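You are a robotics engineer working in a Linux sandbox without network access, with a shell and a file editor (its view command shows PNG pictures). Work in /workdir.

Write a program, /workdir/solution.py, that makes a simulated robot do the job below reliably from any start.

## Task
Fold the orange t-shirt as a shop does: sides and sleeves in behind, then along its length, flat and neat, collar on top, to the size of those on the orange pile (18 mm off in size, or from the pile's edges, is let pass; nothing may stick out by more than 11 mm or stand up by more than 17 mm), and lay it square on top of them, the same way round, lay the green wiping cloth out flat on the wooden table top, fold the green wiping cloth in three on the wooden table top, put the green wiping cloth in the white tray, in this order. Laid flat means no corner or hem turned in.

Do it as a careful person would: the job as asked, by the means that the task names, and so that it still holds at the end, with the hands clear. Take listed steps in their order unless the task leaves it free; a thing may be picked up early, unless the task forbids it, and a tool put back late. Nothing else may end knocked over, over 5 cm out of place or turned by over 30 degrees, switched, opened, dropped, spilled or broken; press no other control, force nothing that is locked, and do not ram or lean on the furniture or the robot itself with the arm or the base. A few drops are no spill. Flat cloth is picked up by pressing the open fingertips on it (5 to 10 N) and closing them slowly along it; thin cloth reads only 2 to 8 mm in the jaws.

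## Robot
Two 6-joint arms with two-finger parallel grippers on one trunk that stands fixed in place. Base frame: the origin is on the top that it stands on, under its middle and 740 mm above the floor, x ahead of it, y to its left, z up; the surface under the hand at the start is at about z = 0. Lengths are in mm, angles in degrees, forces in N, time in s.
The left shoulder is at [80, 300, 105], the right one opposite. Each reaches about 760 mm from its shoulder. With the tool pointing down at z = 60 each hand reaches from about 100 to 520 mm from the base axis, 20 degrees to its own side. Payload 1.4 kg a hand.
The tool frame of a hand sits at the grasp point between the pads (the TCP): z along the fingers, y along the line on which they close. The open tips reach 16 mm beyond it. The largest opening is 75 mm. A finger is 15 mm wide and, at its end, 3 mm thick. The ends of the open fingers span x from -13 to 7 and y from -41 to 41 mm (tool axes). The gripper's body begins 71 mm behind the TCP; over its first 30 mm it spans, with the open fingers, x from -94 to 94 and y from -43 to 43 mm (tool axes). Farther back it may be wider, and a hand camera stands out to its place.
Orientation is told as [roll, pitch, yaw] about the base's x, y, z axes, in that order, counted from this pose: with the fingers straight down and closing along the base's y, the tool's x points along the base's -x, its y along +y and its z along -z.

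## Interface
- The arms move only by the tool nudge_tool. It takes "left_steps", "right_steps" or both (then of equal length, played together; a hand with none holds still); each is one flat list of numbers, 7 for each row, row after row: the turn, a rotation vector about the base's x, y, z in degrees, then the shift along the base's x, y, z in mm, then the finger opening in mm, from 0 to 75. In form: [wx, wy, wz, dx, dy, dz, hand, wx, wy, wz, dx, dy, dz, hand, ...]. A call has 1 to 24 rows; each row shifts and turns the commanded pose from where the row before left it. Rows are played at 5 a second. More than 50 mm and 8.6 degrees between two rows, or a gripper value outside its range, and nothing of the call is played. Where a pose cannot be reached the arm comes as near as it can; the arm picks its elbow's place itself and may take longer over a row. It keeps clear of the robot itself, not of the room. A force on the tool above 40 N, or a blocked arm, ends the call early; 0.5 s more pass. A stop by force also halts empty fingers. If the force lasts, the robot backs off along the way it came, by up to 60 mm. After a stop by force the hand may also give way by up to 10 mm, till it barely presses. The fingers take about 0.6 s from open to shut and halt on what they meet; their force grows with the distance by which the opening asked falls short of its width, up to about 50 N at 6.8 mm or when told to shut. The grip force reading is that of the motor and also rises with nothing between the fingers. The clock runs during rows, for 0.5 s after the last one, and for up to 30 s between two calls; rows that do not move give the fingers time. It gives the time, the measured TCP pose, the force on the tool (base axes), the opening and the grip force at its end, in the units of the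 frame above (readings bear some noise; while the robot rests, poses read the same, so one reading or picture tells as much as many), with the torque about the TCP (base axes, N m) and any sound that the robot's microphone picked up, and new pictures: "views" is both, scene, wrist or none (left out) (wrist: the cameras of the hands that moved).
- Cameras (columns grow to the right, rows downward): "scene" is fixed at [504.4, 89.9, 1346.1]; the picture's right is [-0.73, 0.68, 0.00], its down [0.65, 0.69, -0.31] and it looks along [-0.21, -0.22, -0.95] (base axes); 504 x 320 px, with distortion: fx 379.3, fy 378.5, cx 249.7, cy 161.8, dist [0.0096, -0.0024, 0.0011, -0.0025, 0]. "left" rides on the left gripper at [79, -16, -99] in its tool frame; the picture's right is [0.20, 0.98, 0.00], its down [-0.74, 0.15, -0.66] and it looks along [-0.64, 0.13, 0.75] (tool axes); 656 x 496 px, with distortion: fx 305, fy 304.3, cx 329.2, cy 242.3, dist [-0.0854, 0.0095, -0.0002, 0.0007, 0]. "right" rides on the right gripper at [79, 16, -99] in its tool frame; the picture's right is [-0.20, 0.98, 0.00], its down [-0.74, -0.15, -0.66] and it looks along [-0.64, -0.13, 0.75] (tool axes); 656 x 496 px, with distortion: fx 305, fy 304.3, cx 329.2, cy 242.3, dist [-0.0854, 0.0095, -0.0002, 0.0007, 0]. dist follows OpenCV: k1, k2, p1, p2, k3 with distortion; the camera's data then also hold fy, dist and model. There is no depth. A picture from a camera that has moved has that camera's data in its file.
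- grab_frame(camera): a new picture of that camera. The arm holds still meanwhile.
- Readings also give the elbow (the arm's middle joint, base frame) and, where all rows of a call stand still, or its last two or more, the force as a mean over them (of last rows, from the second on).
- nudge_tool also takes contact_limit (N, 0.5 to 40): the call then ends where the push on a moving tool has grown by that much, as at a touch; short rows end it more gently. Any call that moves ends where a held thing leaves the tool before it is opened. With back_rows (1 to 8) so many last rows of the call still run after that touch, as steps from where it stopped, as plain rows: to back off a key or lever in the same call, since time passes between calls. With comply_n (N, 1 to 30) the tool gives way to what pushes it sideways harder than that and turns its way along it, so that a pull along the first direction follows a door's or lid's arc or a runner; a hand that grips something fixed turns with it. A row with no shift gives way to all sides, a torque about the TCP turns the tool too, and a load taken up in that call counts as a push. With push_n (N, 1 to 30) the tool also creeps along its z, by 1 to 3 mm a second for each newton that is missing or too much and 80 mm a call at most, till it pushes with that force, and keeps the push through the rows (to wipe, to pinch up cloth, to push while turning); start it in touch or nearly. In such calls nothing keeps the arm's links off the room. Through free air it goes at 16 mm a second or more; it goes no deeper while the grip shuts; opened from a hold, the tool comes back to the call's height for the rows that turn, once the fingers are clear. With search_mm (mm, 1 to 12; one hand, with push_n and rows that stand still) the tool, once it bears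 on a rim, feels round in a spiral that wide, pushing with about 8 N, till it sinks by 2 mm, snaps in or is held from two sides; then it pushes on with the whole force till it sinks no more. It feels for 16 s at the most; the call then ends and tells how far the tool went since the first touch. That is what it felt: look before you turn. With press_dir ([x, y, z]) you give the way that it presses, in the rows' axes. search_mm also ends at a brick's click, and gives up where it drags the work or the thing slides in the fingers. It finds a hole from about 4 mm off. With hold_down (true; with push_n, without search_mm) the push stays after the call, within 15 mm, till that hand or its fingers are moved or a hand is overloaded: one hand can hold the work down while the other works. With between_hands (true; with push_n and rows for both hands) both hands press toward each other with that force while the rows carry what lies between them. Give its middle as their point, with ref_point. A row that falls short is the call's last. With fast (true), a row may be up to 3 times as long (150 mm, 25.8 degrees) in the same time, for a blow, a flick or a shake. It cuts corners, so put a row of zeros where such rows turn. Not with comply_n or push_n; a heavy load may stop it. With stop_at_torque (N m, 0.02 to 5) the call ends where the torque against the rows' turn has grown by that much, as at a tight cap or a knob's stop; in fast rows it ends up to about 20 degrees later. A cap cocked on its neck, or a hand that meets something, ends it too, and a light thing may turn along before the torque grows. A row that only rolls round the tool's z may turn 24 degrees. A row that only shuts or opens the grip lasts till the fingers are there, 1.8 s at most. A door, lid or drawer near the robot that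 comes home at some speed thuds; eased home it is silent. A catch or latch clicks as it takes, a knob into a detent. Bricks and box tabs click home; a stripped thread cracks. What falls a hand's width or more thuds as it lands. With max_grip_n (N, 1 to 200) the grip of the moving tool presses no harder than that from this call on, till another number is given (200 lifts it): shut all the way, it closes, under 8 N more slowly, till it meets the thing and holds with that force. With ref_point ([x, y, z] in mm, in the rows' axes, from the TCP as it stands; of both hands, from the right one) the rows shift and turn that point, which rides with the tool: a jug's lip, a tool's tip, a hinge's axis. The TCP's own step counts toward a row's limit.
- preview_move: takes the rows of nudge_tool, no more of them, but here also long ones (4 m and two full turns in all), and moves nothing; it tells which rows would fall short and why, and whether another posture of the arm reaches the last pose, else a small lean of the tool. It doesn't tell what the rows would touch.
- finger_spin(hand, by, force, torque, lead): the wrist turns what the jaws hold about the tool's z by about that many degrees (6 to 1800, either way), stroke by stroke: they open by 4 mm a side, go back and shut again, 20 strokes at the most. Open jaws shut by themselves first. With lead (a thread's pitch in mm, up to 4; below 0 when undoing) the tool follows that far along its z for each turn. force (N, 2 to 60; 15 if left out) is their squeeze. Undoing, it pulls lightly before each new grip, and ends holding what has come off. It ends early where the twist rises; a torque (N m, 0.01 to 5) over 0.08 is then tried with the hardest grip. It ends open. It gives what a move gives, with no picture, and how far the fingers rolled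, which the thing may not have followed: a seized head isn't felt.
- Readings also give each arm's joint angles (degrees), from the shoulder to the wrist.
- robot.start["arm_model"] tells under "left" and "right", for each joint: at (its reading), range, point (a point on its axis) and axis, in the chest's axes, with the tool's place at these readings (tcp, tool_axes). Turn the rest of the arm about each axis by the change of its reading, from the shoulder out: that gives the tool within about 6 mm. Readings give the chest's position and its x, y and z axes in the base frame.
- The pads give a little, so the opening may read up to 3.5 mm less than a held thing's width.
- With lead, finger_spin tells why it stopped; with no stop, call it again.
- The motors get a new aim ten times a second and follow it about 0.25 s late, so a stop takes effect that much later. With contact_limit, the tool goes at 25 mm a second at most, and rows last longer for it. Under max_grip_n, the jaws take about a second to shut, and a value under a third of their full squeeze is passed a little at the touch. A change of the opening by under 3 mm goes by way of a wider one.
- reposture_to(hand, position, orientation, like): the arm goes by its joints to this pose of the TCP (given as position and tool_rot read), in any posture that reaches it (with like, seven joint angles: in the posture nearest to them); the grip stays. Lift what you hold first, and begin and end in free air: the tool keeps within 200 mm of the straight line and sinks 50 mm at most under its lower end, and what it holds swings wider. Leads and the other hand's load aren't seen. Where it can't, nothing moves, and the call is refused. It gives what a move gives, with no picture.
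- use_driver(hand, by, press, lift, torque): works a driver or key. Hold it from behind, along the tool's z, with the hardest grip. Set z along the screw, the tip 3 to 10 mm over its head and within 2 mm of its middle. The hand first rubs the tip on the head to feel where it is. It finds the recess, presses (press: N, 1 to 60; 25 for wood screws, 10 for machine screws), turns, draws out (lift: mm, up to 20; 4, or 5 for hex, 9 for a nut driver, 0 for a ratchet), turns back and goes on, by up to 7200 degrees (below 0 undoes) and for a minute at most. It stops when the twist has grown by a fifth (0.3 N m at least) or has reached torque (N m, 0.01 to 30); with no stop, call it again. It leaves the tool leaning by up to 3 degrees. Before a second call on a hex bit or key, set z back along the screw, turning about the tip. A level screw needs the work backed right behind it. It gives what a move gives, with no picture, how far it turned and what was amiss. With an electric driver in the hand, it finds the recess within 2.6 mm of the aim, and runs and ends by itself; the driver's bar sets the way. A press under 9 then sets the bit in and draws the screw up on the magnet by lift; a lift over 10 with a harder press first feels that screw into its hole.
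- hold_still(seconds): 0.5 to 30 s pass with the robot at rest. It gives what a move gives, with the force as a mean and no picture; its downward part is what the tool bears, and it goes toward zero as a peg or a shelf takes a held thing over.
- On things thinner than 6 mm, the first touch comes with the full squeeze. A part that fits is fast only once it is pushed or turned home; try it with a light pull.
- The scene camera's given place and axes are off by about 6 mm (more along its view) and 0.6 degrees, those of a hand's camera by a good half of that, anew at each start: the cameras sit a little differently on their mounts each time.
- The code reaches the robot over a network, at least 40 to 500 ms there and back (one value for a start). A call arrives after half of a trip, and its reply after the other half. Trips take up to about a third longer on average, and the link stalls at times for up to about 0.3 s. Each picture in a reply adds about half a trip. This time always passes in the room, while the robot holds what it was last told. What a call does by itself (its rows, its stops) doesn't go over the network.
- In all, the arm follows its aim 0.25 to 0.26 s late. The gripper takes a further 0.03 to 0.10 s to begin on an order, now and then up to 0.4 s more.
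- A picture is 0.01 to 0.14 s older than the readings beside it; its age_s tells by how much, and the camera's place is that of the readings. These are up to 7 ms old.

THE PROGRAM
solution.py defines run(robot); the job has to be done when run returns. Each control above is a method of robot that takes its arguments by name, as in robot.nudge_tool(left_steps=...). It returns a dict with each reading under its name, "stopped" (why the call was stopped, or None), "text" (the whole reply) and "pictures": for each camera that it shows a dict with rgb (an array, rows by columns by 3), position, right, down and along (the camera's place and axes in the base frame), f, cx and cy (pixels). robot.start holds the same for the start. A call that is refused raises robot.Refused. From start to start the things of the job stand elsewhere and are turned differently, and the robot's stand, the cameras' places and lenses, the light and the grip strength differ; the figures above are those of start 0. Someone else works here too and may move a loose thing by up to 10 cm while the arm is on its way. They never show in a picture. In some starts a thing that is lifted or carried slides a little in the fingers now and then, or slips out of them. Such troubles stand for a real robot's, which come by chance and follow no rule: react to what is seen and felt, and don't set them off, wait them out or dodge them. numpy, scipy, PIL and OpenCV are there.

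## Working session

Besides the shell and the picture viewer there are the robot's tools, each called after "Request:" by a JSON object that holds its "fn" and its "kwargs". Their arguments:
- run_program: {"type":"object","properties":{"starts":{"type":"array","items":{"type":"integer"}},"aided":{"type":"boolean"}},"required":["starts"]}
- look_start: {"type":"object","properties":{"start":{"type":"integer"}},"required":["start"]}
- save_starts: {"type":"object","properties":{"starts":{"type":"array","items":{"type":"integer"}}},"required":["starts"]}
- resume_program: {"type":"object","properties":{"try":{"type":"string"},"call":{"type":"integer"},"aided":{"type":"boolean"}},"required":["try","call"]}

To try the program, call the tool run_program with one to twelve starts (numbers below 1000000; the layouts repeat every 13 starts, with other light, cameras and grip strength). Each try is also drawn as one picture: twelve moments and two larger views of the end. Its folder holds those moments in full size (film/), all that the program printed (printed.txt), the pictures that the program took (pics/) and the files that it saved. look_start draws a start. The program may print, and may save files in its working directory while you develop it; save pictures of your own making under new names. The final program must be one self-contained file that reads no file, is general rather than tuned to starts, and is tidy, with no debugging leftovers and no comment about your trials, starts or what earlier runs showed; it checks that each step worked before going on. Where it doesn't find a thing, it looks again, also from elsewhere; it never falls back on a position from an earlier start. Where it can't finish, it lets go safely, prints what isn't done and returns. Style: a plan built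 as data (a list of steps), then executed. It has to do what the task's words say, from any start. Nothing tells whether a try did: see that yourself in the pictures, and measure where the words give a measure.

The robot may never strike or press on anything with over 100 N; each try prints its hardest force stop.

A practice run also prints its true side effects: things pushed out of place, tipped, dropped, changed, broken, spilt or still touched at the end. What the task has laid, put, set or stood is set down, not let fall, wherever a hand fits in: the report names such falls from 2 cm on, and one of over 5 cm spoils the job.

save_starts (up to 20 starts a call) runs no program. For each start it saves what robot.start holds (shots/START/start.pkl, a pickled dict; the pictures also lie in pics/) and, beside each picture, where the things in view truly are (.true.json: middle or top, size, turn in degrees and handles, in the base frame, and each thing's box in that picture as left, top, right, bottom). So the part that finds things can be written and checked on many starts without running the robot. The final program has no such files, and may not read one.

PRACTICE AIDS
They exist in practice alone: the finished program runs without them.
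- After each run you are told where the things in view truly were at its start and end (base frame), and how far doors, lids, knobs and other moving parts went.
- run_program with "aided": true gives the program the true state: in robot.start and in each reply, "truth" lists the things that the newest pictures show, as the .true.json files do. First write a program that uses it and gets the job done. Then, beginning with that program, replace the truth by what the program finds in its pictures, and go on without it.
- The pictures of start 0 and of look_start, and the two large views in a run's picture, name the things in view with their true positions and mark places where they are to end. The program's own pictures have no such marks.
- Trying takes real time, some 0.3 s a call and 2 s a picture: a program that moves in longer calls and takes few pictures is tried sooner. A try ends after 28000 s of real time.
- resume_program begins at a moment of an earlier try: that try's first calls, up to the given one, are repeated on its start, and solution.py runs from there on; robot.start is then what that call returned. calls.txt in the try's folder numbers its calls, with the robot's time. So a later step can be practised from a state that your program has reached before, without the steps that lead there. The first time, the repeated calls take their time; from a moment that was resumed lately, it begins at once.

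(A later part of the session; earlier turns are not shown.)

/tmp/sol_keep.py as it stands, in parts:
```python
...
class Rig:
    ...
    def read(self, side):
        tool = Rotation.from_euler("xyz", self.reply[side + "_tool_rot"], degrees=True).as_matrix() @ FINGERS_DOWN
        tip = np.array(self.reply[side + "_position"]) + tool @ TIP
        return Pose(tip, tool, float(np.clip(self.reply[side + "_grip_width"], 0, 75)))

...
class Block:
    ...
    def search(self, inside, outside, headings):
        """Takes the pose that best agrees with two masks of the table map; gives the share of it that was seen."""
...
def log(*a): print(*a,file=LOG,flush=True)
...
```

View /workdir/v/b.png

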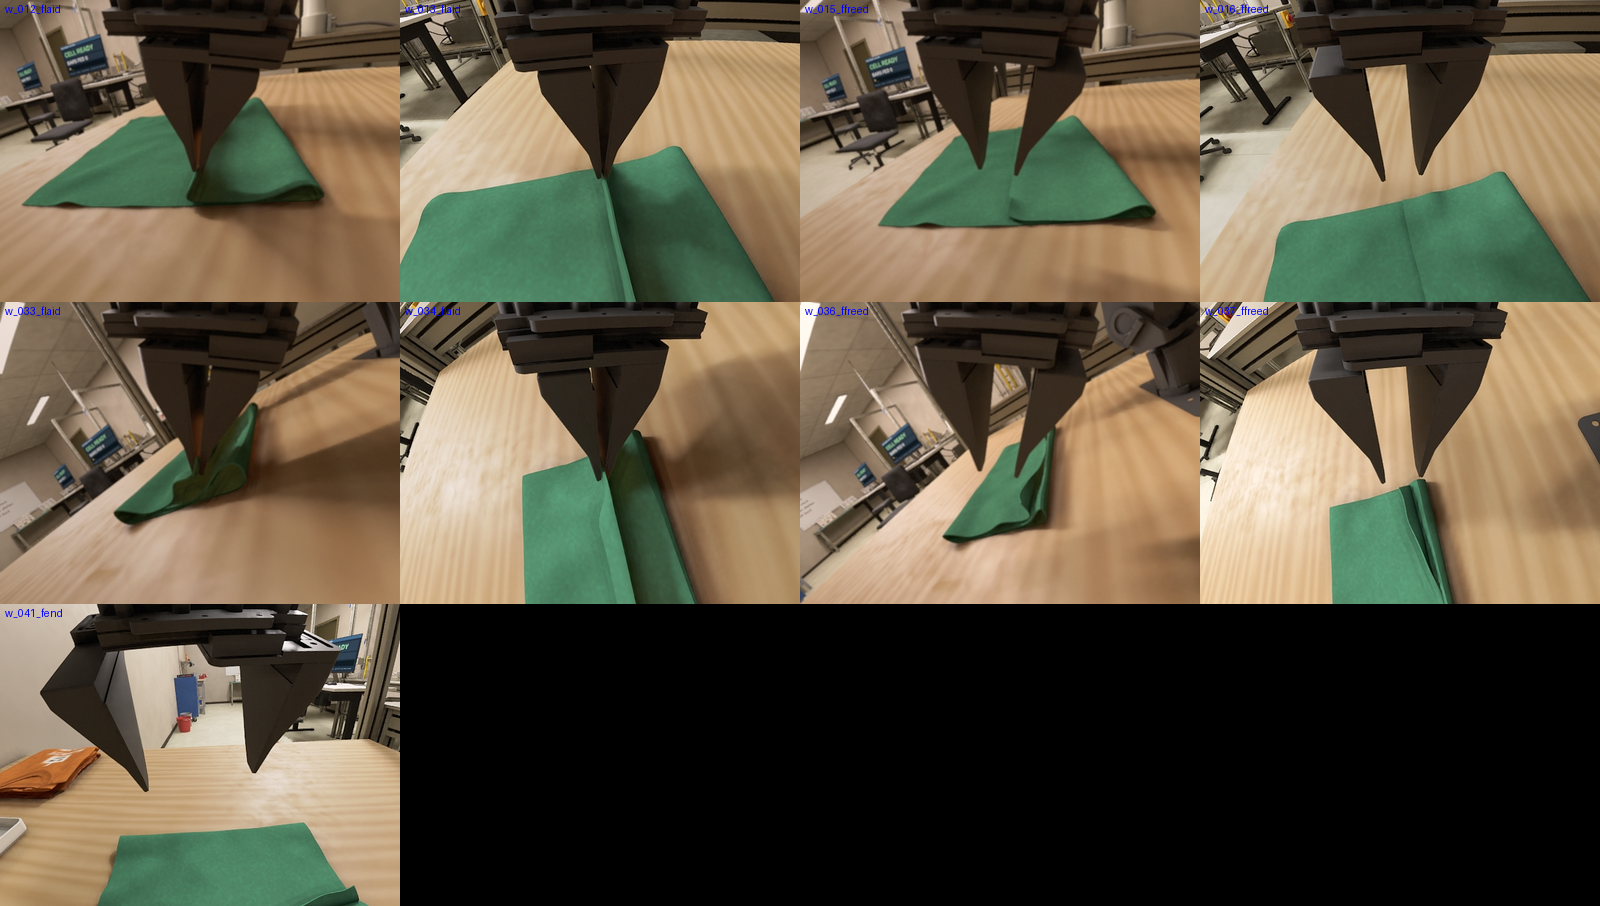

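View /workdir/v/a.png

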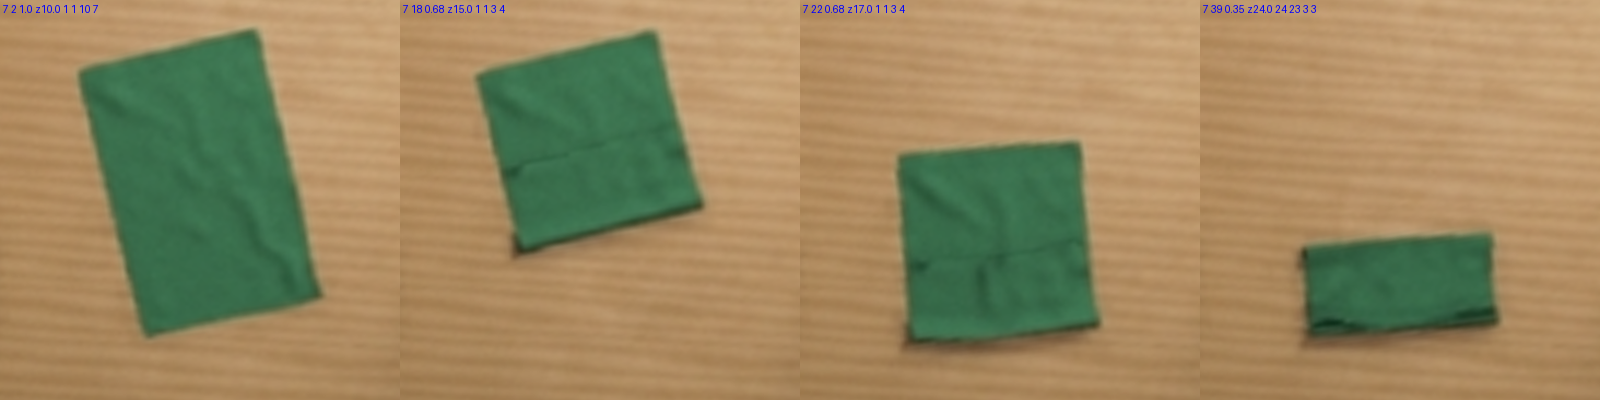

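```bash
cd /workdir && cat > /tmp/an/miss.py <<'E'
import sys,re
for run in sys.argv[1:]:
  for s in range(13):
    try: L=open(f'/workdir/runs/{run}_start{s}/log.txt').read().splitlines()
    except: continue
    E={}
    for i,l in enumerate(L):
        if l.startswith('edge '): E[l.split()[1]]=l
        if ' shut ' in l: sh=l
        if l.startswith('MISS'):
            for sd in re.findall('left|right',l):
                m=re.search(r'\|'+sd[0]+r' \[(.*?)\].*?F\[(.*?)\] w([\d.-]+)',sh)
                print(run,s,sh.split()[0],sd[0],re.sub(r' +',' ',' '.join(m.group(1).split())),'F',m.group(2).split()[2],'w',m.group(3),re.search(r'bite.*fit [\d.]+',E[sd]).group(0))
E
python3 /tmp/an/miss.py 024
```

```text
024 1 196 r 450.5 -221.8 2.3 F 4. w 1.3 bite 31.0 head -61 tilt (0, 0) normal -151 fit 0.78
024 2 142 r 471. -389.4 -3.3 F 3.3 w 2.6 bite 32.0 head -87 tilt (0, 0) normal -177 fit 1.0
024 2 195 r 456.9 -430.5 -1.8 F 2.9 w 3.8 bite 33.0 head -64 tilt (0, 0) normal -154 fit 1.0
024 3 55 r 525. -391. 6.2 F 7.2 w 0.0 bite 47.0 head -82 tilt (21, 0) normal -172 fit 0.86
024 3 62 r 528.9 -392.6 7.4 F 9.8 w 1.0 bite 37.0 head -82 tilt (24, 0) normal -172 fit 0.72
024 3 69 r 525.9 -391.2 6.7 F 5.9 w 0.0 bite 35.0 head -82 tilt (24, 0) normal -172 fit 0.61
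024 3 76 r 526.3 -393.1 6.6 F 6.1 w 0.0 bite 30.0 head -82 tilt (24, 0) normal -172 fit 0.61
024 3 271 l 350.6 -182.1 10.5 F 9.3 w 0.0 bite 34.0 head -77 tilt (30, 0) normal 193 fit 0.96
024 3 278 l 367.9 -191.9 10.8 F 11.1 w 0.3 bite 36.0 head -77 tilt (30, 0) normal 193 fit 0.86
024 3 285 l 366.6 -192.2 10.6 F 9.2 w 0.0 bite 35.0 head -77 tilt (33, 0) normal 193 fit 0.85
024 3 292 l 368.2 -191.2 10.6 F 9.2 w 0.3 bite 35.0 head -77 tilt (30, 0) normal 193 fit 0.86
024 3 305 l 374.6 -198.9 10.8 F 10.6 w 0.1 bite 35.0 head -65 tilt (30, 0) normal 205 fit 0.79
024 4 38 l 327.4 -151.3 8.1 F 6.5 w 0.0 bite 32.0 head -15 tilt (18, 0) normal 75 fit 0.96
024 4 45 l 327.2 -156.4 8.4 F 6.6 w 0.0 bite 35.0 head -15 tilt (18, 0) normal 75 fit 0.97
024 4 52 l 327.9 -158.9 8.2 F 6.8 w 1.5 bite 38.0 head -15 tilt (18, 0) normal 75 fit 0.95
024 4 149 l 365.9 -188.9 11.8 F 7.3 w 1.9 bite 34.0 head -33 tilt (27, 0) normal 57 fit 0.95
024 4 156 l 372.7 -193.1 11.8 F 6.8 w 0.1 bite 34.0 head -33 tilt (27, 0) normal 57 fit 1.0
024 5 86 l 298.5 -191.4 8.1 F 8.5 w 4.9 bite 32.0 head -82 tilt (27, 0) normal 188 fit 0.99
024 6 38 l 231.1 -164.3 5.6 F 6. w 1.7 bite 43.0 head 1 tilt (30, 0) normal 91 fit 1.0
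024 6 63 r 474.3 -180.9 12.6 F 0.6 w 45.1 bite 35.0 head 34 tilt (6, 0) normal -236 fit 0.9
024 7 68 r 386.6 -256.1 -3.5 F 1.5 w 1.2 bite 31.0 head -103 tilt (0, 0) normal -193 fit 0.99
024 7 91 l 320.7 -121.1 4.8 F 5.5 w 1.1 bite 31.0 head -89 tilt (18, 0) normal 181 fit 0.99
024 7 91 r 330.7 -334.3 -0.7 F 4.1 w 0.0 bite 32.0 head -82 tilt (0, 0) normal -172 fit 0.98
024 7 301 l 324.7 -220.7 12.4 F 7.1 w 0.0 bite 26.0 head -49 tilt (33, 0) normal 41 fit 0.79
024 7 424 r 388. -319.6 4.9 F 4.9 w 0.0 bite 32.0 head -78 tilt (0, 0) normal -168 fit 1.0
024 7 431 r 390.6 -307.5 4.8 F 5.3 w 0.0 bite 35.0 head -78 tilt (0, 0) normal -168 fit 0.99
024 8 255 l 400.7 -201.4 14. F 10.6 w 0.1 bite 35.0 head -28 tilt (36, 0) normal 62 fit 0.74
024 8 291 r 495.6 -186.2 0.9 F 4.8 w 0.0 bite 44 head 18 tilt (6, 0) normal 108 fit 0.92
024 9 121 l 330.4 -134.5 14.1 F 6.3 w 2.2 bite 28 head 6 tilt (6, 5) normal 96 fit 1.0
024 9 224 l 357.4 -226.7 20.5 F 8.7 w 3.6 bite 34.0 head -18 tilt (39, 0) normal 72 fit 0.83
024 10 38 l 361.9 -155. 7.2 F 7.7 w 0.0 bite 32.0 head -12 tilt (36, 0) normal 78 fit 0.99
024 10 80 r 479.7 -430.9 1.3 F 4.5 w 0.1 bite 31.0 head -58 tilt (6, 0) normal -148 fit 0.98
024 10 190 l 305.3 -139.9 6.7 F 7.4 w 0.1 bite 32.0 head 4 tilt (30, 0) normal 94 fit 0.88
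024 10 197 l 305. -147.1 7. F 5.3 w 0.0 bite 35.0 head 4 tilt (27, 0) normal 94 fit 0.9
024 10 204 l 299.2 -113. 4.7 F 10.3 w 0.1 bite 37.0 head 4 tilt (30, 0) normal 94 fit 0.93
024 10 211 l 309.5 -152.7 6.9 F 5.6 w 0.1 bite 42.0 head 4 tilt (30, 0) normal 94 fit 0.91
024 10 224 l 288.7 -176.6 7.5 F 8.1 w 0.0 bite 31.0 head -93 tilt (24, 0) normal 177 fit 0.98
024 10 326 r 297.4 -215.7 1.3 F 6.1 w 0.1 bite 32.0 head -17 tilt (0, 0) normal 73 fit 0.98
024 11 26 l 326. -137.6 2.6 F 9.1 w 0.1 bite 19.0 head -10 tilt (36, 0) normal 80 fit 0.68
024 11 131 r 359.6 -209.3 0.6 F 5. w 0.8 bite 34.0 head -1 tilt (0, 0) normal 89 fit 0.98
024 11 163 r 501.2 -382. 3.2 F 4.7 w 0.3 bite 32.0 head -93 tilt (0, 0) normal -183 fit 0.97
```

```bash
cd /workdir; ls src tools; wc -c src/*; cat src/g_green.py
```

```text
src:
a_kin.py
b_cam.py
c_rig.py
d_see.py
dev.py
e10.py
e11.py
e12.py
e13.py
e14.py
e15.py
e16.py
e17.py
e2.py
e3.py
e4.py
e5.py
e6.py
e7.py
e8.py
e9.py
e_hand.py
f_shirt.py
g_green.py
h_plan.py
x1.py
x2.py

tools:
build.sh
col.py
crops.py
flex.py
grips.py
keep.py
lays.py
lib.py
miss.py
mk.sh
mock.py
mont.py
phase.py
pick.py
pinches.py
reach.py
seq.py
sum.sh
t1.py
t2.py
t3.py
t4.py
t5.py
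t6.py
t7.py
t8.py
t9.py
timing.py
tops.py
txt.py
wr.py
  7174 src/a_kin.py
  3043 src/b_cam.py
 13020 src/c_rig.py
 18362 src/d_see.py
  6578 src/dev.py
  1784 src/e10.py
  1624 src/e11.py
  4830 src/e12.py
  1292 src/e13.py
   905 src/e14.py
   888 src/e15.py
   342 src/e16.py
   831 src/e17.py
  3593 src/e2.py
  2375 src/e3.py
  2799 src/e4.py
  4659 src/e5.py
  3207 src/e6.py
   771 src/e7.py
  5613 src/e8.py
   904 src/e9.py
 19255 src/e_hand.py
 14312 src/f_shirt.py
 24789 src/g_green.py
  2912 src/h_plan.py
  6540 src/x1.py
  6852 src/x2.py
159254 total


# --------------------------------------------------------- the green cloth

CLOTH_LONG, CLOTH_SHORT = 378.0, 247.0
CLOTH_AREA = CLOTH_LONG * CLOTH_SHORT
TRAY_OUTLINE = ((90, 155), (-90, 155))
TRAY_RIM = 25.0
THIN = Touch(outside=10, thickness=2, scoop=8, force=7, lead=1.5, least=1.4)
THIRDS = Touch(outside=12, thickness=4.5, scoop=14, force=6, lead=2.5, least=2.0)
G.update(margin=30.0, drop=12.0, opening=24.0, slide=25.0, roll=35.0, pitch=38.0, speed=260.0, thirds=THIRDS, tray_drag=0)
G.update(radius=26, side=8, allow=5, arc=0.85, fold_drop=14, out=(180, 0), home=(35, 45), fold_open=24, fold_slide=30, second=-1)


class Tip:
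    """A convex point of an outline, and the heading in which it points."""

    def __init__(self, patch, xy, normal=None):
        behind = patch.points[np.linalg.norm(patch.points - xy, axis=1) < 55].mean(axis=0)
        self.xy, self.normal = xy, heading_of(xy - behind) if normal is None else normal


def tips_of(patch):
    """The tips of an outline with their angles."""
    ring = ndimage.gaussian_filter1d(patch.outline, 1.2, axis=0, mode="wrap")
    back, ahead = np.roll(ring, 10, axis=0) - ring, np.roll(ring, -10, axis=0) - ring
    cosines = (back * ahead).sum(axis=1) / np.linalg.norm(back, axis=1) / np.linalg.norm(ahead, axis=1)
    angles = np.where(patch.distance(ring + (back + ahead) / 2) < 0, np.degrees(np.arccos(np.clip(cosines, -1, 1))), 180)
    sharpest = (angles < 145) & (angles == ndimage.minimum_filter1d(angles, 25, mode="wrap"))
    return [(Tip(patch, xy), angle) for xy, angle in zip(ring[sharpest], angles[sharpest])]


def hem_across(picture, cloth, start, heading):
    """How clearly a thin dark line runs over the cloth, from near `start` and about along `heading`."""
    shade, best = np.log(cv2.GaussianBlur(picture.rgb[..., 1].astype(np.float32), (0, 0), 0.6) + 6), 0.0
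    local = np.stack(np.meshgrid(np.arange(18, 110, 2.0), np.arange(-20, 21, 1.5)), axis=-1)
    for swing in range(-20, 21, 2):
        xy = (start + local @ Frame(start, heading + swing).axes).reshape(-1, 2)
        pixels = picture.project(np.column_stack([xy, np.full(len(xy), CLOTH_Z)]))
        strips = ndimage.uniform_filter1d(ndimage.map_coordinates(shade, pixels.T[::-1], order=1).reshape(local.shape[:2]), 7, axis=1)
        inside = cloth.distance(xy).reshape(strips.shape) < -5
        dips = (np.minimum(strips[:-8], strips[8:]) - strips[4:-4]) * (inside[:-8] & inside[8:])
        best = max(best, np.percentile(dips, 40, axis=1).max())
    return best


def green_in(picture):
    found = picture.patches("green", CLOTH_Z, 4000)
    return found[0] if found else None


def find_green(rig, job):
    """Looks at the green cloth with the right arm swung away from it."""
    def parking():
        return PARKED_AHEAD if job.green_at is None or job.green_at[1] < -470 else PARKED

    for _ in range(2):
        used = parking()
        cloth = seek(rig, green_in, "the green cloth", used)
        job.green_at = cloth.centre
        if parking() is used:
            break
    return cloth


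def tip_grips(rig, side, cloth, tip, layers=1, line=None, least_lean=0):
    """The pinches on a tip that the arm can make, as (cost, grip, the arm's skeleton), cheapest first.

    `line` is the heading from the right hand to the left one; pinches that close across it are preferred.
    """
    arm, found = rig.arms[side], []
    radial, touch = arm.outward(tip.xy), THIN._replace(thickness=THIN.thickness + 1.5 * (layers - 1))
    if side == "left" and np.linalg.norm(tip.xy - rig.arms["right"].base[:2]) < 150:
        return found
    for heading in radial + np.arange(-110.0, 111, 10):
        skew = wrap(heading + 90 - tip.normal, 180)
        grip = TipGrip(cloth, tip.xy, tip.normal, tip.normal + skew, heading, touch, G["margin"])
        if grip.edge is None:
            break
        grip.least_lean = least_lean
        jaws = rig.offsets.to_arm(side, grip.jaws)
        if np.linalg.norm(jaws - arm.base[:2]) < 140 + 50 * max(math.cos(math.radians(heading - radial)), 0):
            continue
        (lean, _), room = pinching_tilt(rig, side, grip)
        if room > 5:
            cost = 0.6 * abs(skew) if line is None else 0.3 * abs(skew) + 0.6 * min(abs(wrap(heading - line - 180)), 110)
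            cost += 0.7 * lean + 0.6 * max(abs(skew) - 50, 0) + 0.05 * abs(heading - radial)
            found.append((cost, grip, rig.skeleton(side, Pose(at_height(jaws, 20), tool_axes(heading, lean)))))
    return sorted(found, key=lambda choice: choice[0])


def pair_grips(choices):
    """The cheapest of both hands' choices that keep the arms apart; None if there are none."""
    for left, right in sorted(((a, b) for a in choices["left"] for b in choices["right"]), key=lambda pair: pair[0][0] + pair[1][0]):
        if spatial.distance.cdist(left[2], right[2]).min() > 121:
            return {"left": left[1], "right": right[1]}
    return None


def end_corners(cloth, heading, way=1):
    """Each hand's corner at the near end or, with way -1, at the far one."""
    normals = {side: heading + sign * (90 + 45 * way) for side, sign in HANDED.items()}
    return {side: Tip(cloth, cloth.outermost(normal), normal) for side, normal in normals.items()}


def bluntness(cloth, heading):
    """How much cloth lies just behind its outermost point toward a heading; a whole corner gives 1."""
    reach = cloth.points @ along(heading)
    return np.count_nonzero(reach > reach.max() - 25) * cloth.grid.cell ** 2 / 920


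def edge_grips(rig, cloth, tips):
    """A pinch on each hand's tip; None if the arms cannot make them."""
    line = heading_of(tips["left"].xy - tips["right"].xy)
    return pair_grips({side: tip_grips(rig, side, cloth, tip, 1 + (bluntness(cloth, tip.normal) > 1.6), line) for side, tip in tips.items()})


class Pair:
    """Both hands, holding the ends of an edge that they turn square to `heading`, if one is given.

    They lean forward, and inward by the angle `inward` from that. The hands in `across` turn till they stand at the angle given
    there to that heading, or half a turn from it; the others keep their angle to the edge.
    """

    def __init__(self, rig, grips, inward, across, heading=None):
        self.starts = {side: rig.aim[side] for side in SIDES}
        left, right = (self.starts[side].tip[:2] for side in SIDES)
        self.rig, self.inward, self.heading = rig, inward, heading_of(left - right) - 90 if heading is None else heading
        self.centre, self.width = (left + right) / 2, np.linalg.norm(left - right)
        self.slant, self.turns = wrap(heading_of(left - right) - 90 - self.heading), {}
        for side, grip in grips.items():
            radial, relative = rig.arms[side].outward(self.starts[side].tip), wrap(grip.heading - self.heading - self.slant)
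            first, angle = radial + wrap(grip.heading - radial), across.get(side, relative)
            spins = [wrap(angle + half - relative) - self.slant for half in (0, 180)[:1 + (side in across)]]
            self.turns[side] = first, min(spins, key=lambda spin: abs(spin + self.slant) + 2 * max(abs(first + spin + 25 * (side == "left")) - 96, 0))
        log("lay", "slant", round(self.slant), "width", round(self.width), {s: np.round(t) for s, t in self.turns.items()})  #dev

    def poses(self, centre, z, width, pitch, share=1.0):
        """The hands' poses when they have made that share of their turn."""
        frame, goals = Frame(centre, self.heading + self.slant * (1 - share)), {}
        for side, sign in HANDED.items():
            xy, arm, (heading, spin) = frame.place(0, sign * width / 2), self.rig.arms[side], self.turns[side]
            heading = np.clip(heading + spin * share, arm.outward(xy) - 102, arm.outward(xy) + 102)
            room = max(np.linalg.norm(xy - arm.base[:2]) - 130, 0) / 3.5
            toward = frame.heading - self.inward * sign
            if self.inward < 30 and side == "left":
                room = max(xy[0] - 190, 35) / 2.5
            elif self.inward < 30:
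                toward = min(toward, arm.outward(xy) + 28)
            goal = Pose(at_height(xy, z), pitched(tool_axes(heading), toward, min(pitch, room)), 0)
            goals[side] = self.rig.tilted(side, xy, z, self.starts[side].toward(goal, min(1.8 * share, 1)).tool, 0)
        return goals

    def follow(self, rows, speed):
        carry(self.rig, {side: [row[side] for row in rows] for side in SIDES}, speed=speed)


def lay_by_two(rig, mat, grips, way, across):
    """Lifts the cloth between both hands, draws it taut and lays it along the mat: away from the robot or, with way -1, toward it.

    A wide hold is laid at a slant, which keeps the left arm off its near corners.
    Gives the width of the hold.
    """
    pair = Pair(rig, grips, 20 if way > 0 else 35, dict.fromkeys(across, -90), mat.heading)
    width, pitch = np.clip(pair.width - 12, min(pair.width + 6, 175), 385), G["pitch"] if way > 0 else G["roll"]
    log("way", way, "across", list(across))  #dev

    def course(width):
        """How far the cloth hangs down from hands that far apart; where they hang it up, and where they begin and end to lay it."""
        wide = np.clip((width - 250) / 40, 0, 1)
        depth = CLOTH_LONG + (CLOTH_SHORT - CLOTH_LONG) * wide - 22
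        far = Frame(mat.place(depth - 158 + 25 * wide, 110 + 25 * wide), mat.heading + 13 * wide)
        stations = (45 - depth, -depth - 65 + 25 * wide, 0) if way > 0 else (45 - depth, 33, -depth - 22)
        return depth, *(rig.offsets.to_arm("right", far.place(u, -width / 2)) for u in stations)

    depth, aloft, _, _ = course(width)
    pair.follow([pair.poses(pair.centre + (aloft - pair.centre) * ease(t), 25 + depth * min(1, 1.4 * t) ** 0.8, width, pitch * t, ease(t))
                 for t in np.linspace(0, 1, 9)[1:]], 320)
    for _ in range(12):
        width += 16
        pair.follow([pair.poses(course(width)[1], depth + 25, width, pitch)], 150)
        reached = np.linalg.norm(rig.read("left").tip - rig.read("right").tip)
        log("taut", round(width), round(reached))  #dev
        if width - reached > 19 or reached > 370:
            break
    width = min(width, reached + 8)
    depth, aloft, first, last = course(width)
    pair.heading = heading_of(way * (last - first))
    pair.follow([pair.poses(aloft, depth + 25, width - 8, pitch)] * 2 + [pair.poses(first, depth + 25, width, pitch)] * 2, 320)
    heights = np.interp(np.linspace(0, 1, 11), (0, 0.3, 1), (depth + 20, depth - 45, G["drop"] + rig.contact("left", last)))
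    pair.follow([pair.poses(first + (last - first) * t, z, width, pitch) for t, z in zip(np.linspace(0, 1, 11), heights)], G["speed"])
    snap(rig, "laid") if SEE else None; [wrist(rig, s, "glaid") for s in SIDES if SEE and way < 0]  #dev
    grips["left"].heading = sum(pair.turns["left"])
    return width


def free_corner(picture, cloth, held, other):
    """The corner to take next, of a cloth that was laid from a wide hold at these two points.

    Laid from a diagonal, it lies doubled and shows two tips. Only the upper one opens it; its hem runs on over the lower layer.
    """
    line, spread = Frame(held, heading_of(other - held)), cloth.area / CLOTH_AREA
    check(spread > 0.3, "the green cloth is twisted")
    if spread > (0.61 if np.linalg.norm(other - held) > 350 else 0.54):
        return Tip(cloth, cloth.outermost(line.heading - 135), line.heading - 135)
    bays = [bay for bay in cloth.bays() if bay[0] > 12 and line.local(bay[2])[:, 1].max() < -70]
    if not bays:
        xy = cloth.outermost(line.heading - 90)
        check(line.local(xy)[1] < -90, "the green cloth shows no free corner")
        return Tip(cloth, xy)
    _, notch, tips = max(bays, key=lambda bay: bay[0])
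    log("hems", [(line.local(xy).round().tolist(), round(1000 * hem_across(picture, cloth, notch, heading_of(notch - xy)))) for xy in tips])  #dev
    return Tip(cloth, max(tips, key=lambda xy: hem_across(picture, cloth, notch, heading_of(notch - xy)) - 2e-5 * line.local(xy)[0]))


def next_corner(rig, mat):
    """The right hand lets go of a wide hold and takes a free corner next to that in the left hand, leaning as far as it must."""
    held, other = (rig.read(side).tip[:2] + rig.offsets.at(side, rig.read(side).tip)[0] for side in SIDES)
    let_go(rig, {"right": mat.heading - 50}, G["opening"], G["slide"])
    rig.park({"right": PARKED["right"]})
    carry(rig, {"left": [rig.tilted("left", rig.aim["left"].tip[:2], rig.aim["left"].tip[2], tool_axes(-35), 0)]})
    picture = rig.look("scene")
    cloth = green_in(picture)
    check(cloth is not None, "the green cloth is not in sight")
    log("next", held, round(cloth.area / CLOTH_AREA, 2), other)  #dev
    tip = free_corner(picture, cloth, held, other)
    for lean in (0, 15, 24, 33):
        grips = pair_grips({"left": [(0, None, rig.skeleton("left", rig.aim["left"]))],
                            "right": tip_grips(rig, "right", cloth, tip, 1, heading_of(held - tip.xy), lean)})
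        if grips:
            log("took", tip.xy.round().tolist(), lean)  #dev
            pinch(rig, cloth, {"right": grips["right"]}, False)
            return grips["right"]
    raise Setback("the green cloth's free corner is out of reach")


def lay_out(rig, mat, grips, way, across):
    """Lays the cloth from both grips, and again from the next corner as long as the hold is a wide one."""
    for again in (True, True, True, False):
        if lay_by_two(rig, mat, grips, way, across) < 275 or not again:
            break
        grips["right"], way, across = next_corner(rig, mat), 1, ["right"]
    let_go(rig, {side: mat.heading + sign * (50 if way > 0 else 150) for side, sign in HANDED.items()}, G["opening"], G["slide"])


def trail(rig, grip):
    """The right hand hangs the cloth from its grip and trails it over the table. Gives the cloth, its tail end and their length."""
    length = math.hypot(CLOTH_LONG, CLOTH_SHORT)
    first, last = np.array([325.0, 20.0]), np.array([285.0, -560.0])
    carry(rig, {"right": [rig.pose("right", grip.pose.tip[:2], 120, grip.heading, 0)]}, speed=300)
    stop = rig.travel({"right": rig.pose("right", (grip.pose.tip[:2] + [420, -220]) / 2, length - 60, None, 0)})
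    stop = stop or rig.travel({"right": rig.pose("right", first, length, None, 0)})
    check(stop is None, stop)
    carry(rig, {"right": [rig.pose("right", first + (last - first) * t, 16 + (length - 16) * (1 - t) ** 1.1, None, 0)
                          for t in np.linspace(0, 1, 9)[1:]]}, speed=320)
    grip.heading = rig.arms["right"].outward(last)
    grip.normal = grip.heading - 90
    kite = green_in(rig.look("scene"))
    check(kite is not None, "the trailed cloth is not in sight")
    head = rig.read("right").tip[:2] + rig.offsets.at("right", last)[0]
    end = kite.outline[np.argmax(np.linalg.norm(kite.outline - head, axis=1))]
    log("tail", end, round(np.linalg.norm(end - head)))  #dev
    return kite, Tip(kite, end), np.linalg.norm(end - head)


def take_heap(rig, cloth, tray):
    """The right hand takes the sharpest tip of a heap, or else its middle; it keeps away from the tray's rim."""
    def from_rim(xy):
        return np.abs((np.abs(tray.frame.local(xy)) - [tray.length / 2, tray.width / 2]).max(axis=-1)) if tray else 999

    choices = [(angle - 0.25 * np.linalg.norm(tip.xy - cloth.centre) + 0.1 * cost, grip) for tip, angle in tips_of(cloth)
               if tip.xy[1] > -700 and from_rim(tip.xy) > 100 for cost, grip, _ in tip_grips(rig, "right", cloth, tip, 3)[:1]]
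    if choices:
        grip = min(choices, key=lambda choice: choice[0])[1]
        close_on(rig, cloth, {"right": grip}, False)
        if rig.read("right").opening > THIN.least:
            return grip
        let_go(rig, {"right": grip.normal}, 22, 8)
    middle = cloth.points[np.argmax(np.minimum(-cloth.distance(cloth.points), from_rim(cloth.points) - 35))]
    heading = rig.arms["right"].outward(middle)
    grip = MiddleGrip(middle + 22 * along(heading + 90), heading + 90, 44, heading, THIN)
    pinch(rig, cloth, {"right": grip}, False)
    return grip


def open_up(rig, job, cloth):
    """Lays a heap out from two opposite corners, so that it shows its other two.

    The tail of the trailed cloth is a corner; trailed from there, its tail is the opposite corner.
    """
    grip = take_heap(rig, cloth, job.tray)
    for enough in (385, 360, 330, 0):
        kite, tail, length = trail(rig, grip)
        side = "left" if length > enough and tip_grips(rig, "left", kite, tail, 2) else "right"
        options = tip_grips(rig, side, kite, tail, 2)
        check(options, "the green cloth's tail is out of reach")
        if side == "right":
            let_go(rig, {"right": -90})
            grip = options[0][1]
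        pinch(rig, kite, {side: options[0][1]}, False)
        if side == "left":
            return lay_out(rig, job.mat, {"left": options[0][1], "right": grip}, 1, [])
    raise Setback("the left hand cannot reach the green cloth's tail")


def lay_flat(rig, job):
    """Hangs the cloth from its near corners and draws it out on the mat; one that does not open that way is opened up anew.

    Laid away from the robot, its near corners come out whole; laid toward the robot from these, all of them do.
    """
    cloth = find_green(rig, job)
    spread, corners = cloth.area / CLOTH_AREA, end_corners(cloth, job.mat.heading)
    span, blunt = np.linalg.norm(corners["left"].xy - corners["right"].xy), max(bluntness(cloth, tip.normal) for tip in corners.values())
    grips = spread > min(0.42 + 0.12 * len(job.lays), 0.8) and span > 120 and len(job.lays) < 9 and edge_grips(rig, cloth, corners)
    log("green", cloth.centre, round(spread, 2), [t.xy.round().tolist() for t in corners.values()], round(span), round(blunt, 2), job.lays, bool(grips))  #dev
    job.green_at = job.mat.origin
    if not grips:
        job.lays = []
        return open_up(rig, job, cloth)
    whole = abs(span - CLOTH_SHORT + 9) < 18 and blunt < 1.44
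    usable = spread > 0.85 and abs(span - CLOTH_SHORT + 9) < 36 and job.lays[-2:] == [1, 1]
    way = -1 if spread > 0.75 and (whole or usable) and job.lays[-1:] != [-1] else 1
    job.lays, job.smoothings = job.lays + [way], job.smoothings + (way < 0)
    pinch(rig, cloth, grips, False)
    lay_out(rig, job.mat, grips, way, SIDES)


def lies_as_oblong(rig, job, share, slack):
    """The cloth's frame if it lies along the mat with whole corners, its full width and a share of its length; else None."""
    cloth = find_green(rig, job)
    frame, length, width = box_frame(cloth, job.mat.heading)
    gap = cloth.distance([frame.place(u * length / 2, v * width / 2) for u in (-1, 1) for v in (-1, 1)]).max()
    blunt = max(bluntness(cloth, frame.heading + corner) for corner in (45, 135, 225, 315))
    flaws = (abs(length * CLOTH_SHORT / width - CLOTH_LONG * share) + 3, abs(width - CLOTH_SHORT), gap - 8, 25 * (blunt - 1),
             250 * (1 - cloth.area / length / width))
    log("oblong", round(share, 2), slack, job.mat.local(frame.origin), round(frame.heading), round(length), round(width), np.array(flaws))  #dev
    return frame if max(flaws) < slack else None


def lies_spread(rig, job, slack=26):
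    """Whether the cloth lies open on the mat, where both hands can fold it."""
    frame = lies_as_oblong(rig, job, 1, slack)
    return (frame is not None and abs(frame.heading - job.mat.heading) < 8 + slack
            and np.all(np.abs(job.mat.local(frame.origin) - [-15, 15]) < np.array([26, 42]) + slack))


def lies_flat(rig, job):
    return lies_spread(rig, job, np.interp(job.smoothings, (1, 5), (12, 20)))


def lies_folded(rig, job, share):
    return lies_as_oblong(rig, job, share, 30) is not None


def folded_in_reach(rig, job, share):
    """Whether the left hand reaches the folded cloth's far end, and the right hand its near end."""
    frame = lies_as_oblong(rig, job, share, 30)
    if frame is None:
        return False
    left, right = (np.linalg.norm(frame.place(sign * (share * CLOTH_LONG / 2 - 35), 100 * sign) - rig.arms[side].base[:2]) for side, sign in HANDED.items())
    log("reach", round(left), round(right))  #dev
    return left < 605 and right > 188


def fold_over(rig, job, way, share):
    """Both hands turn a share of the cloth's length over: its near end away from the robot or, with way -1, its far end toward it."""
    cloth = find_green(rig, job)
    frame, length, _ = box_frame(cloth, job.mat.heading)
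    grips = edge_grips(rig, cloth, end_corners(cloth, frame.heading, way))
    check(grips, "the green cloth's corners are out of reach")
    pinch(rig, cloth, grips, False)
    inward, pitch = G["out"] if way > 0 else G["home"]
    landing = rig.offsets.to_arm("left", frame.place(way * ((2 * share - 0.5) * length - 36), 105))
    angle = min((-90, -60, -45, -30), key=lambda angle: round(rig.tilted("left", landing, 20, tool_axes(frame.heading + angle)).tip[2]))
    pair = Pair(rig, grips, inward, {"left": angle, "right": -90})
    radii = {side: (share - 0.5) * length - way * frame.local(grip.jaws)[0] - G["allow"] for side, grip in grips.items()}
    radius, ahead = np.mean(list(radii.values())), way * frame.axes[0]
    log("radii", {s: round(r) for s, r in radii.items()})  #dev

    def poses(t):
        centre = pair.centre + 2 * radius * ease(t) * ahead
        z = rig.contact("left", centre) + 8 + (G["fold_drop"] - 8) * t + G["arc"] * radius * math.sin(math.pi * t)
        return {side: pose.shifted(at_height(2 * (radii[side] - radius) * ease(t) * ahead, 0))
                for side, pose in pair.poses(centre, z, pair.width + 8 * min(3 * t, 1), pitch * t, ease(t)).items()}

    pair.follow([poses(t) for t in np.linspace(0, 1, 11)[1:]], 150)
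    settle(rig, poses(1), frame.heading)
    [wrist(rig, s, "flaid") for s in SIDES]  #dev
    let_go(rig, {side: heading_of(ahead) + 25 * way * sign for side, sign in HANDED.items()}, G["fold_open"], G["fold_slide"])
    [wrist(rig, s, "ffreed") for s in SIDES]  #dev


def draw_near(rig, job):
    """Presses on the folded cloth and tows it to the near end of the mat."""
    frame, length, _ = box_frame(find_green(rig, job), job.mat.heading)
    way = job.mat.place(-224, 42) - frame.place(-length / 2, 0)
    start = frame.place(np.sign(way @ frame.axes[0]) * (length / 2 - 28), 0)
    slide(rig, "right", [(start + way * t, frame.heading) for t in np.linspace(0, 1, 7)], 150)


def find_tray(rig):
    """The tray, and the pictures in which it was seen; the left arm may hide a part of it in each."""
    tray, xy, pictures = Block("white", TRAY_OUTLINE, 0.0, TRAY_RIM), TABLE.points(), []
    within = (xy[..., 0] > 90) & (xy[..., 1] < 440) & (np.linalg.norm(xy - rig.arms["left"].base[:2], axis=2) < 600)

    def tray_in(picture):
        pictures.append(picture)
        white = np.any([seen.mapped((seen.score["white"] > 0) & (seen.bright > 80), 20) for seen in pictures], axis=0)
        filled = picture.mapped(picture.score["green"] > 0, 20) & (xy[..., 1] > 90)
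        wood = np.any([seen.mapped(seen.wood, 20) for seen in pictures], axis=0) & ~white
        if len(pictures) < 2 or tray.search((white + 0.5 * (filled & ~white)) * within, wood, np.arange(-44, 45, 4)) < 0.35:
            return None
        align(tray, [Sighting(seen, "white") for seen in pictures])
        return tray

    return seek(rig, tray_in, "the tray", PARKED_RIGHT), pictures


def into_tray(rig, job):
    """Both hands lift the folded cloth by its near corners and draw it out in the tray."""
    job.tray, cloth = find_tray(rig)[0], find_green(rig, job)
    frame, length, _ = box_frame(cloth, job.mat.heading)
    berth = Berth(job.tray, 4.0, TRAY_RIM + 4, (-6, -10))
    berth.survey(rig, 60, {"right": -117})
    grips = {side: CornerGrip(cloth, frame, -length / 2, side, 40, 28, G["thirds"]) for side in SIDES}
    pinch(rig, cloth, grips, False)
    hand_over(rig, grips, frame, length, berth, G["tray_drag"], 14, {"left": tool_axes(0, -20), "right": tool_axes(0)})
    let_go(rig, {side: job.tray.frame.heading + 90 * sign for side, sign in HANDED.items()}, 22, 8)
    inspect_tray(rig, job)  #dev


def is_in_tray(rig, job):
    """Whether the green cloth lies wholly inside the tray's rim, about as large as when it was folded."""
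    if job.tray is None:
        return False
    tray, pictures = find_tray(rig)
    seen = [cloth for cloth in map(green_in, pictures) if cloth is not None]
    check(seen, "the green cloth is not in sight")
    beyond = max((np.abs(tray.frame.local(cloth.outline)) - [tray.length / 2, tray.width / 2]).max() for cloth in seen)
    log("beyond the tray", round(beyond), tray.pose, [round(3 * cloth.area / CLOTH_AREA, 2) for cloth in seen])  #dev
    return beyond < 8 and max(cloth.area for cloth in seen) < 0.45 * CLOTH_AREA
```

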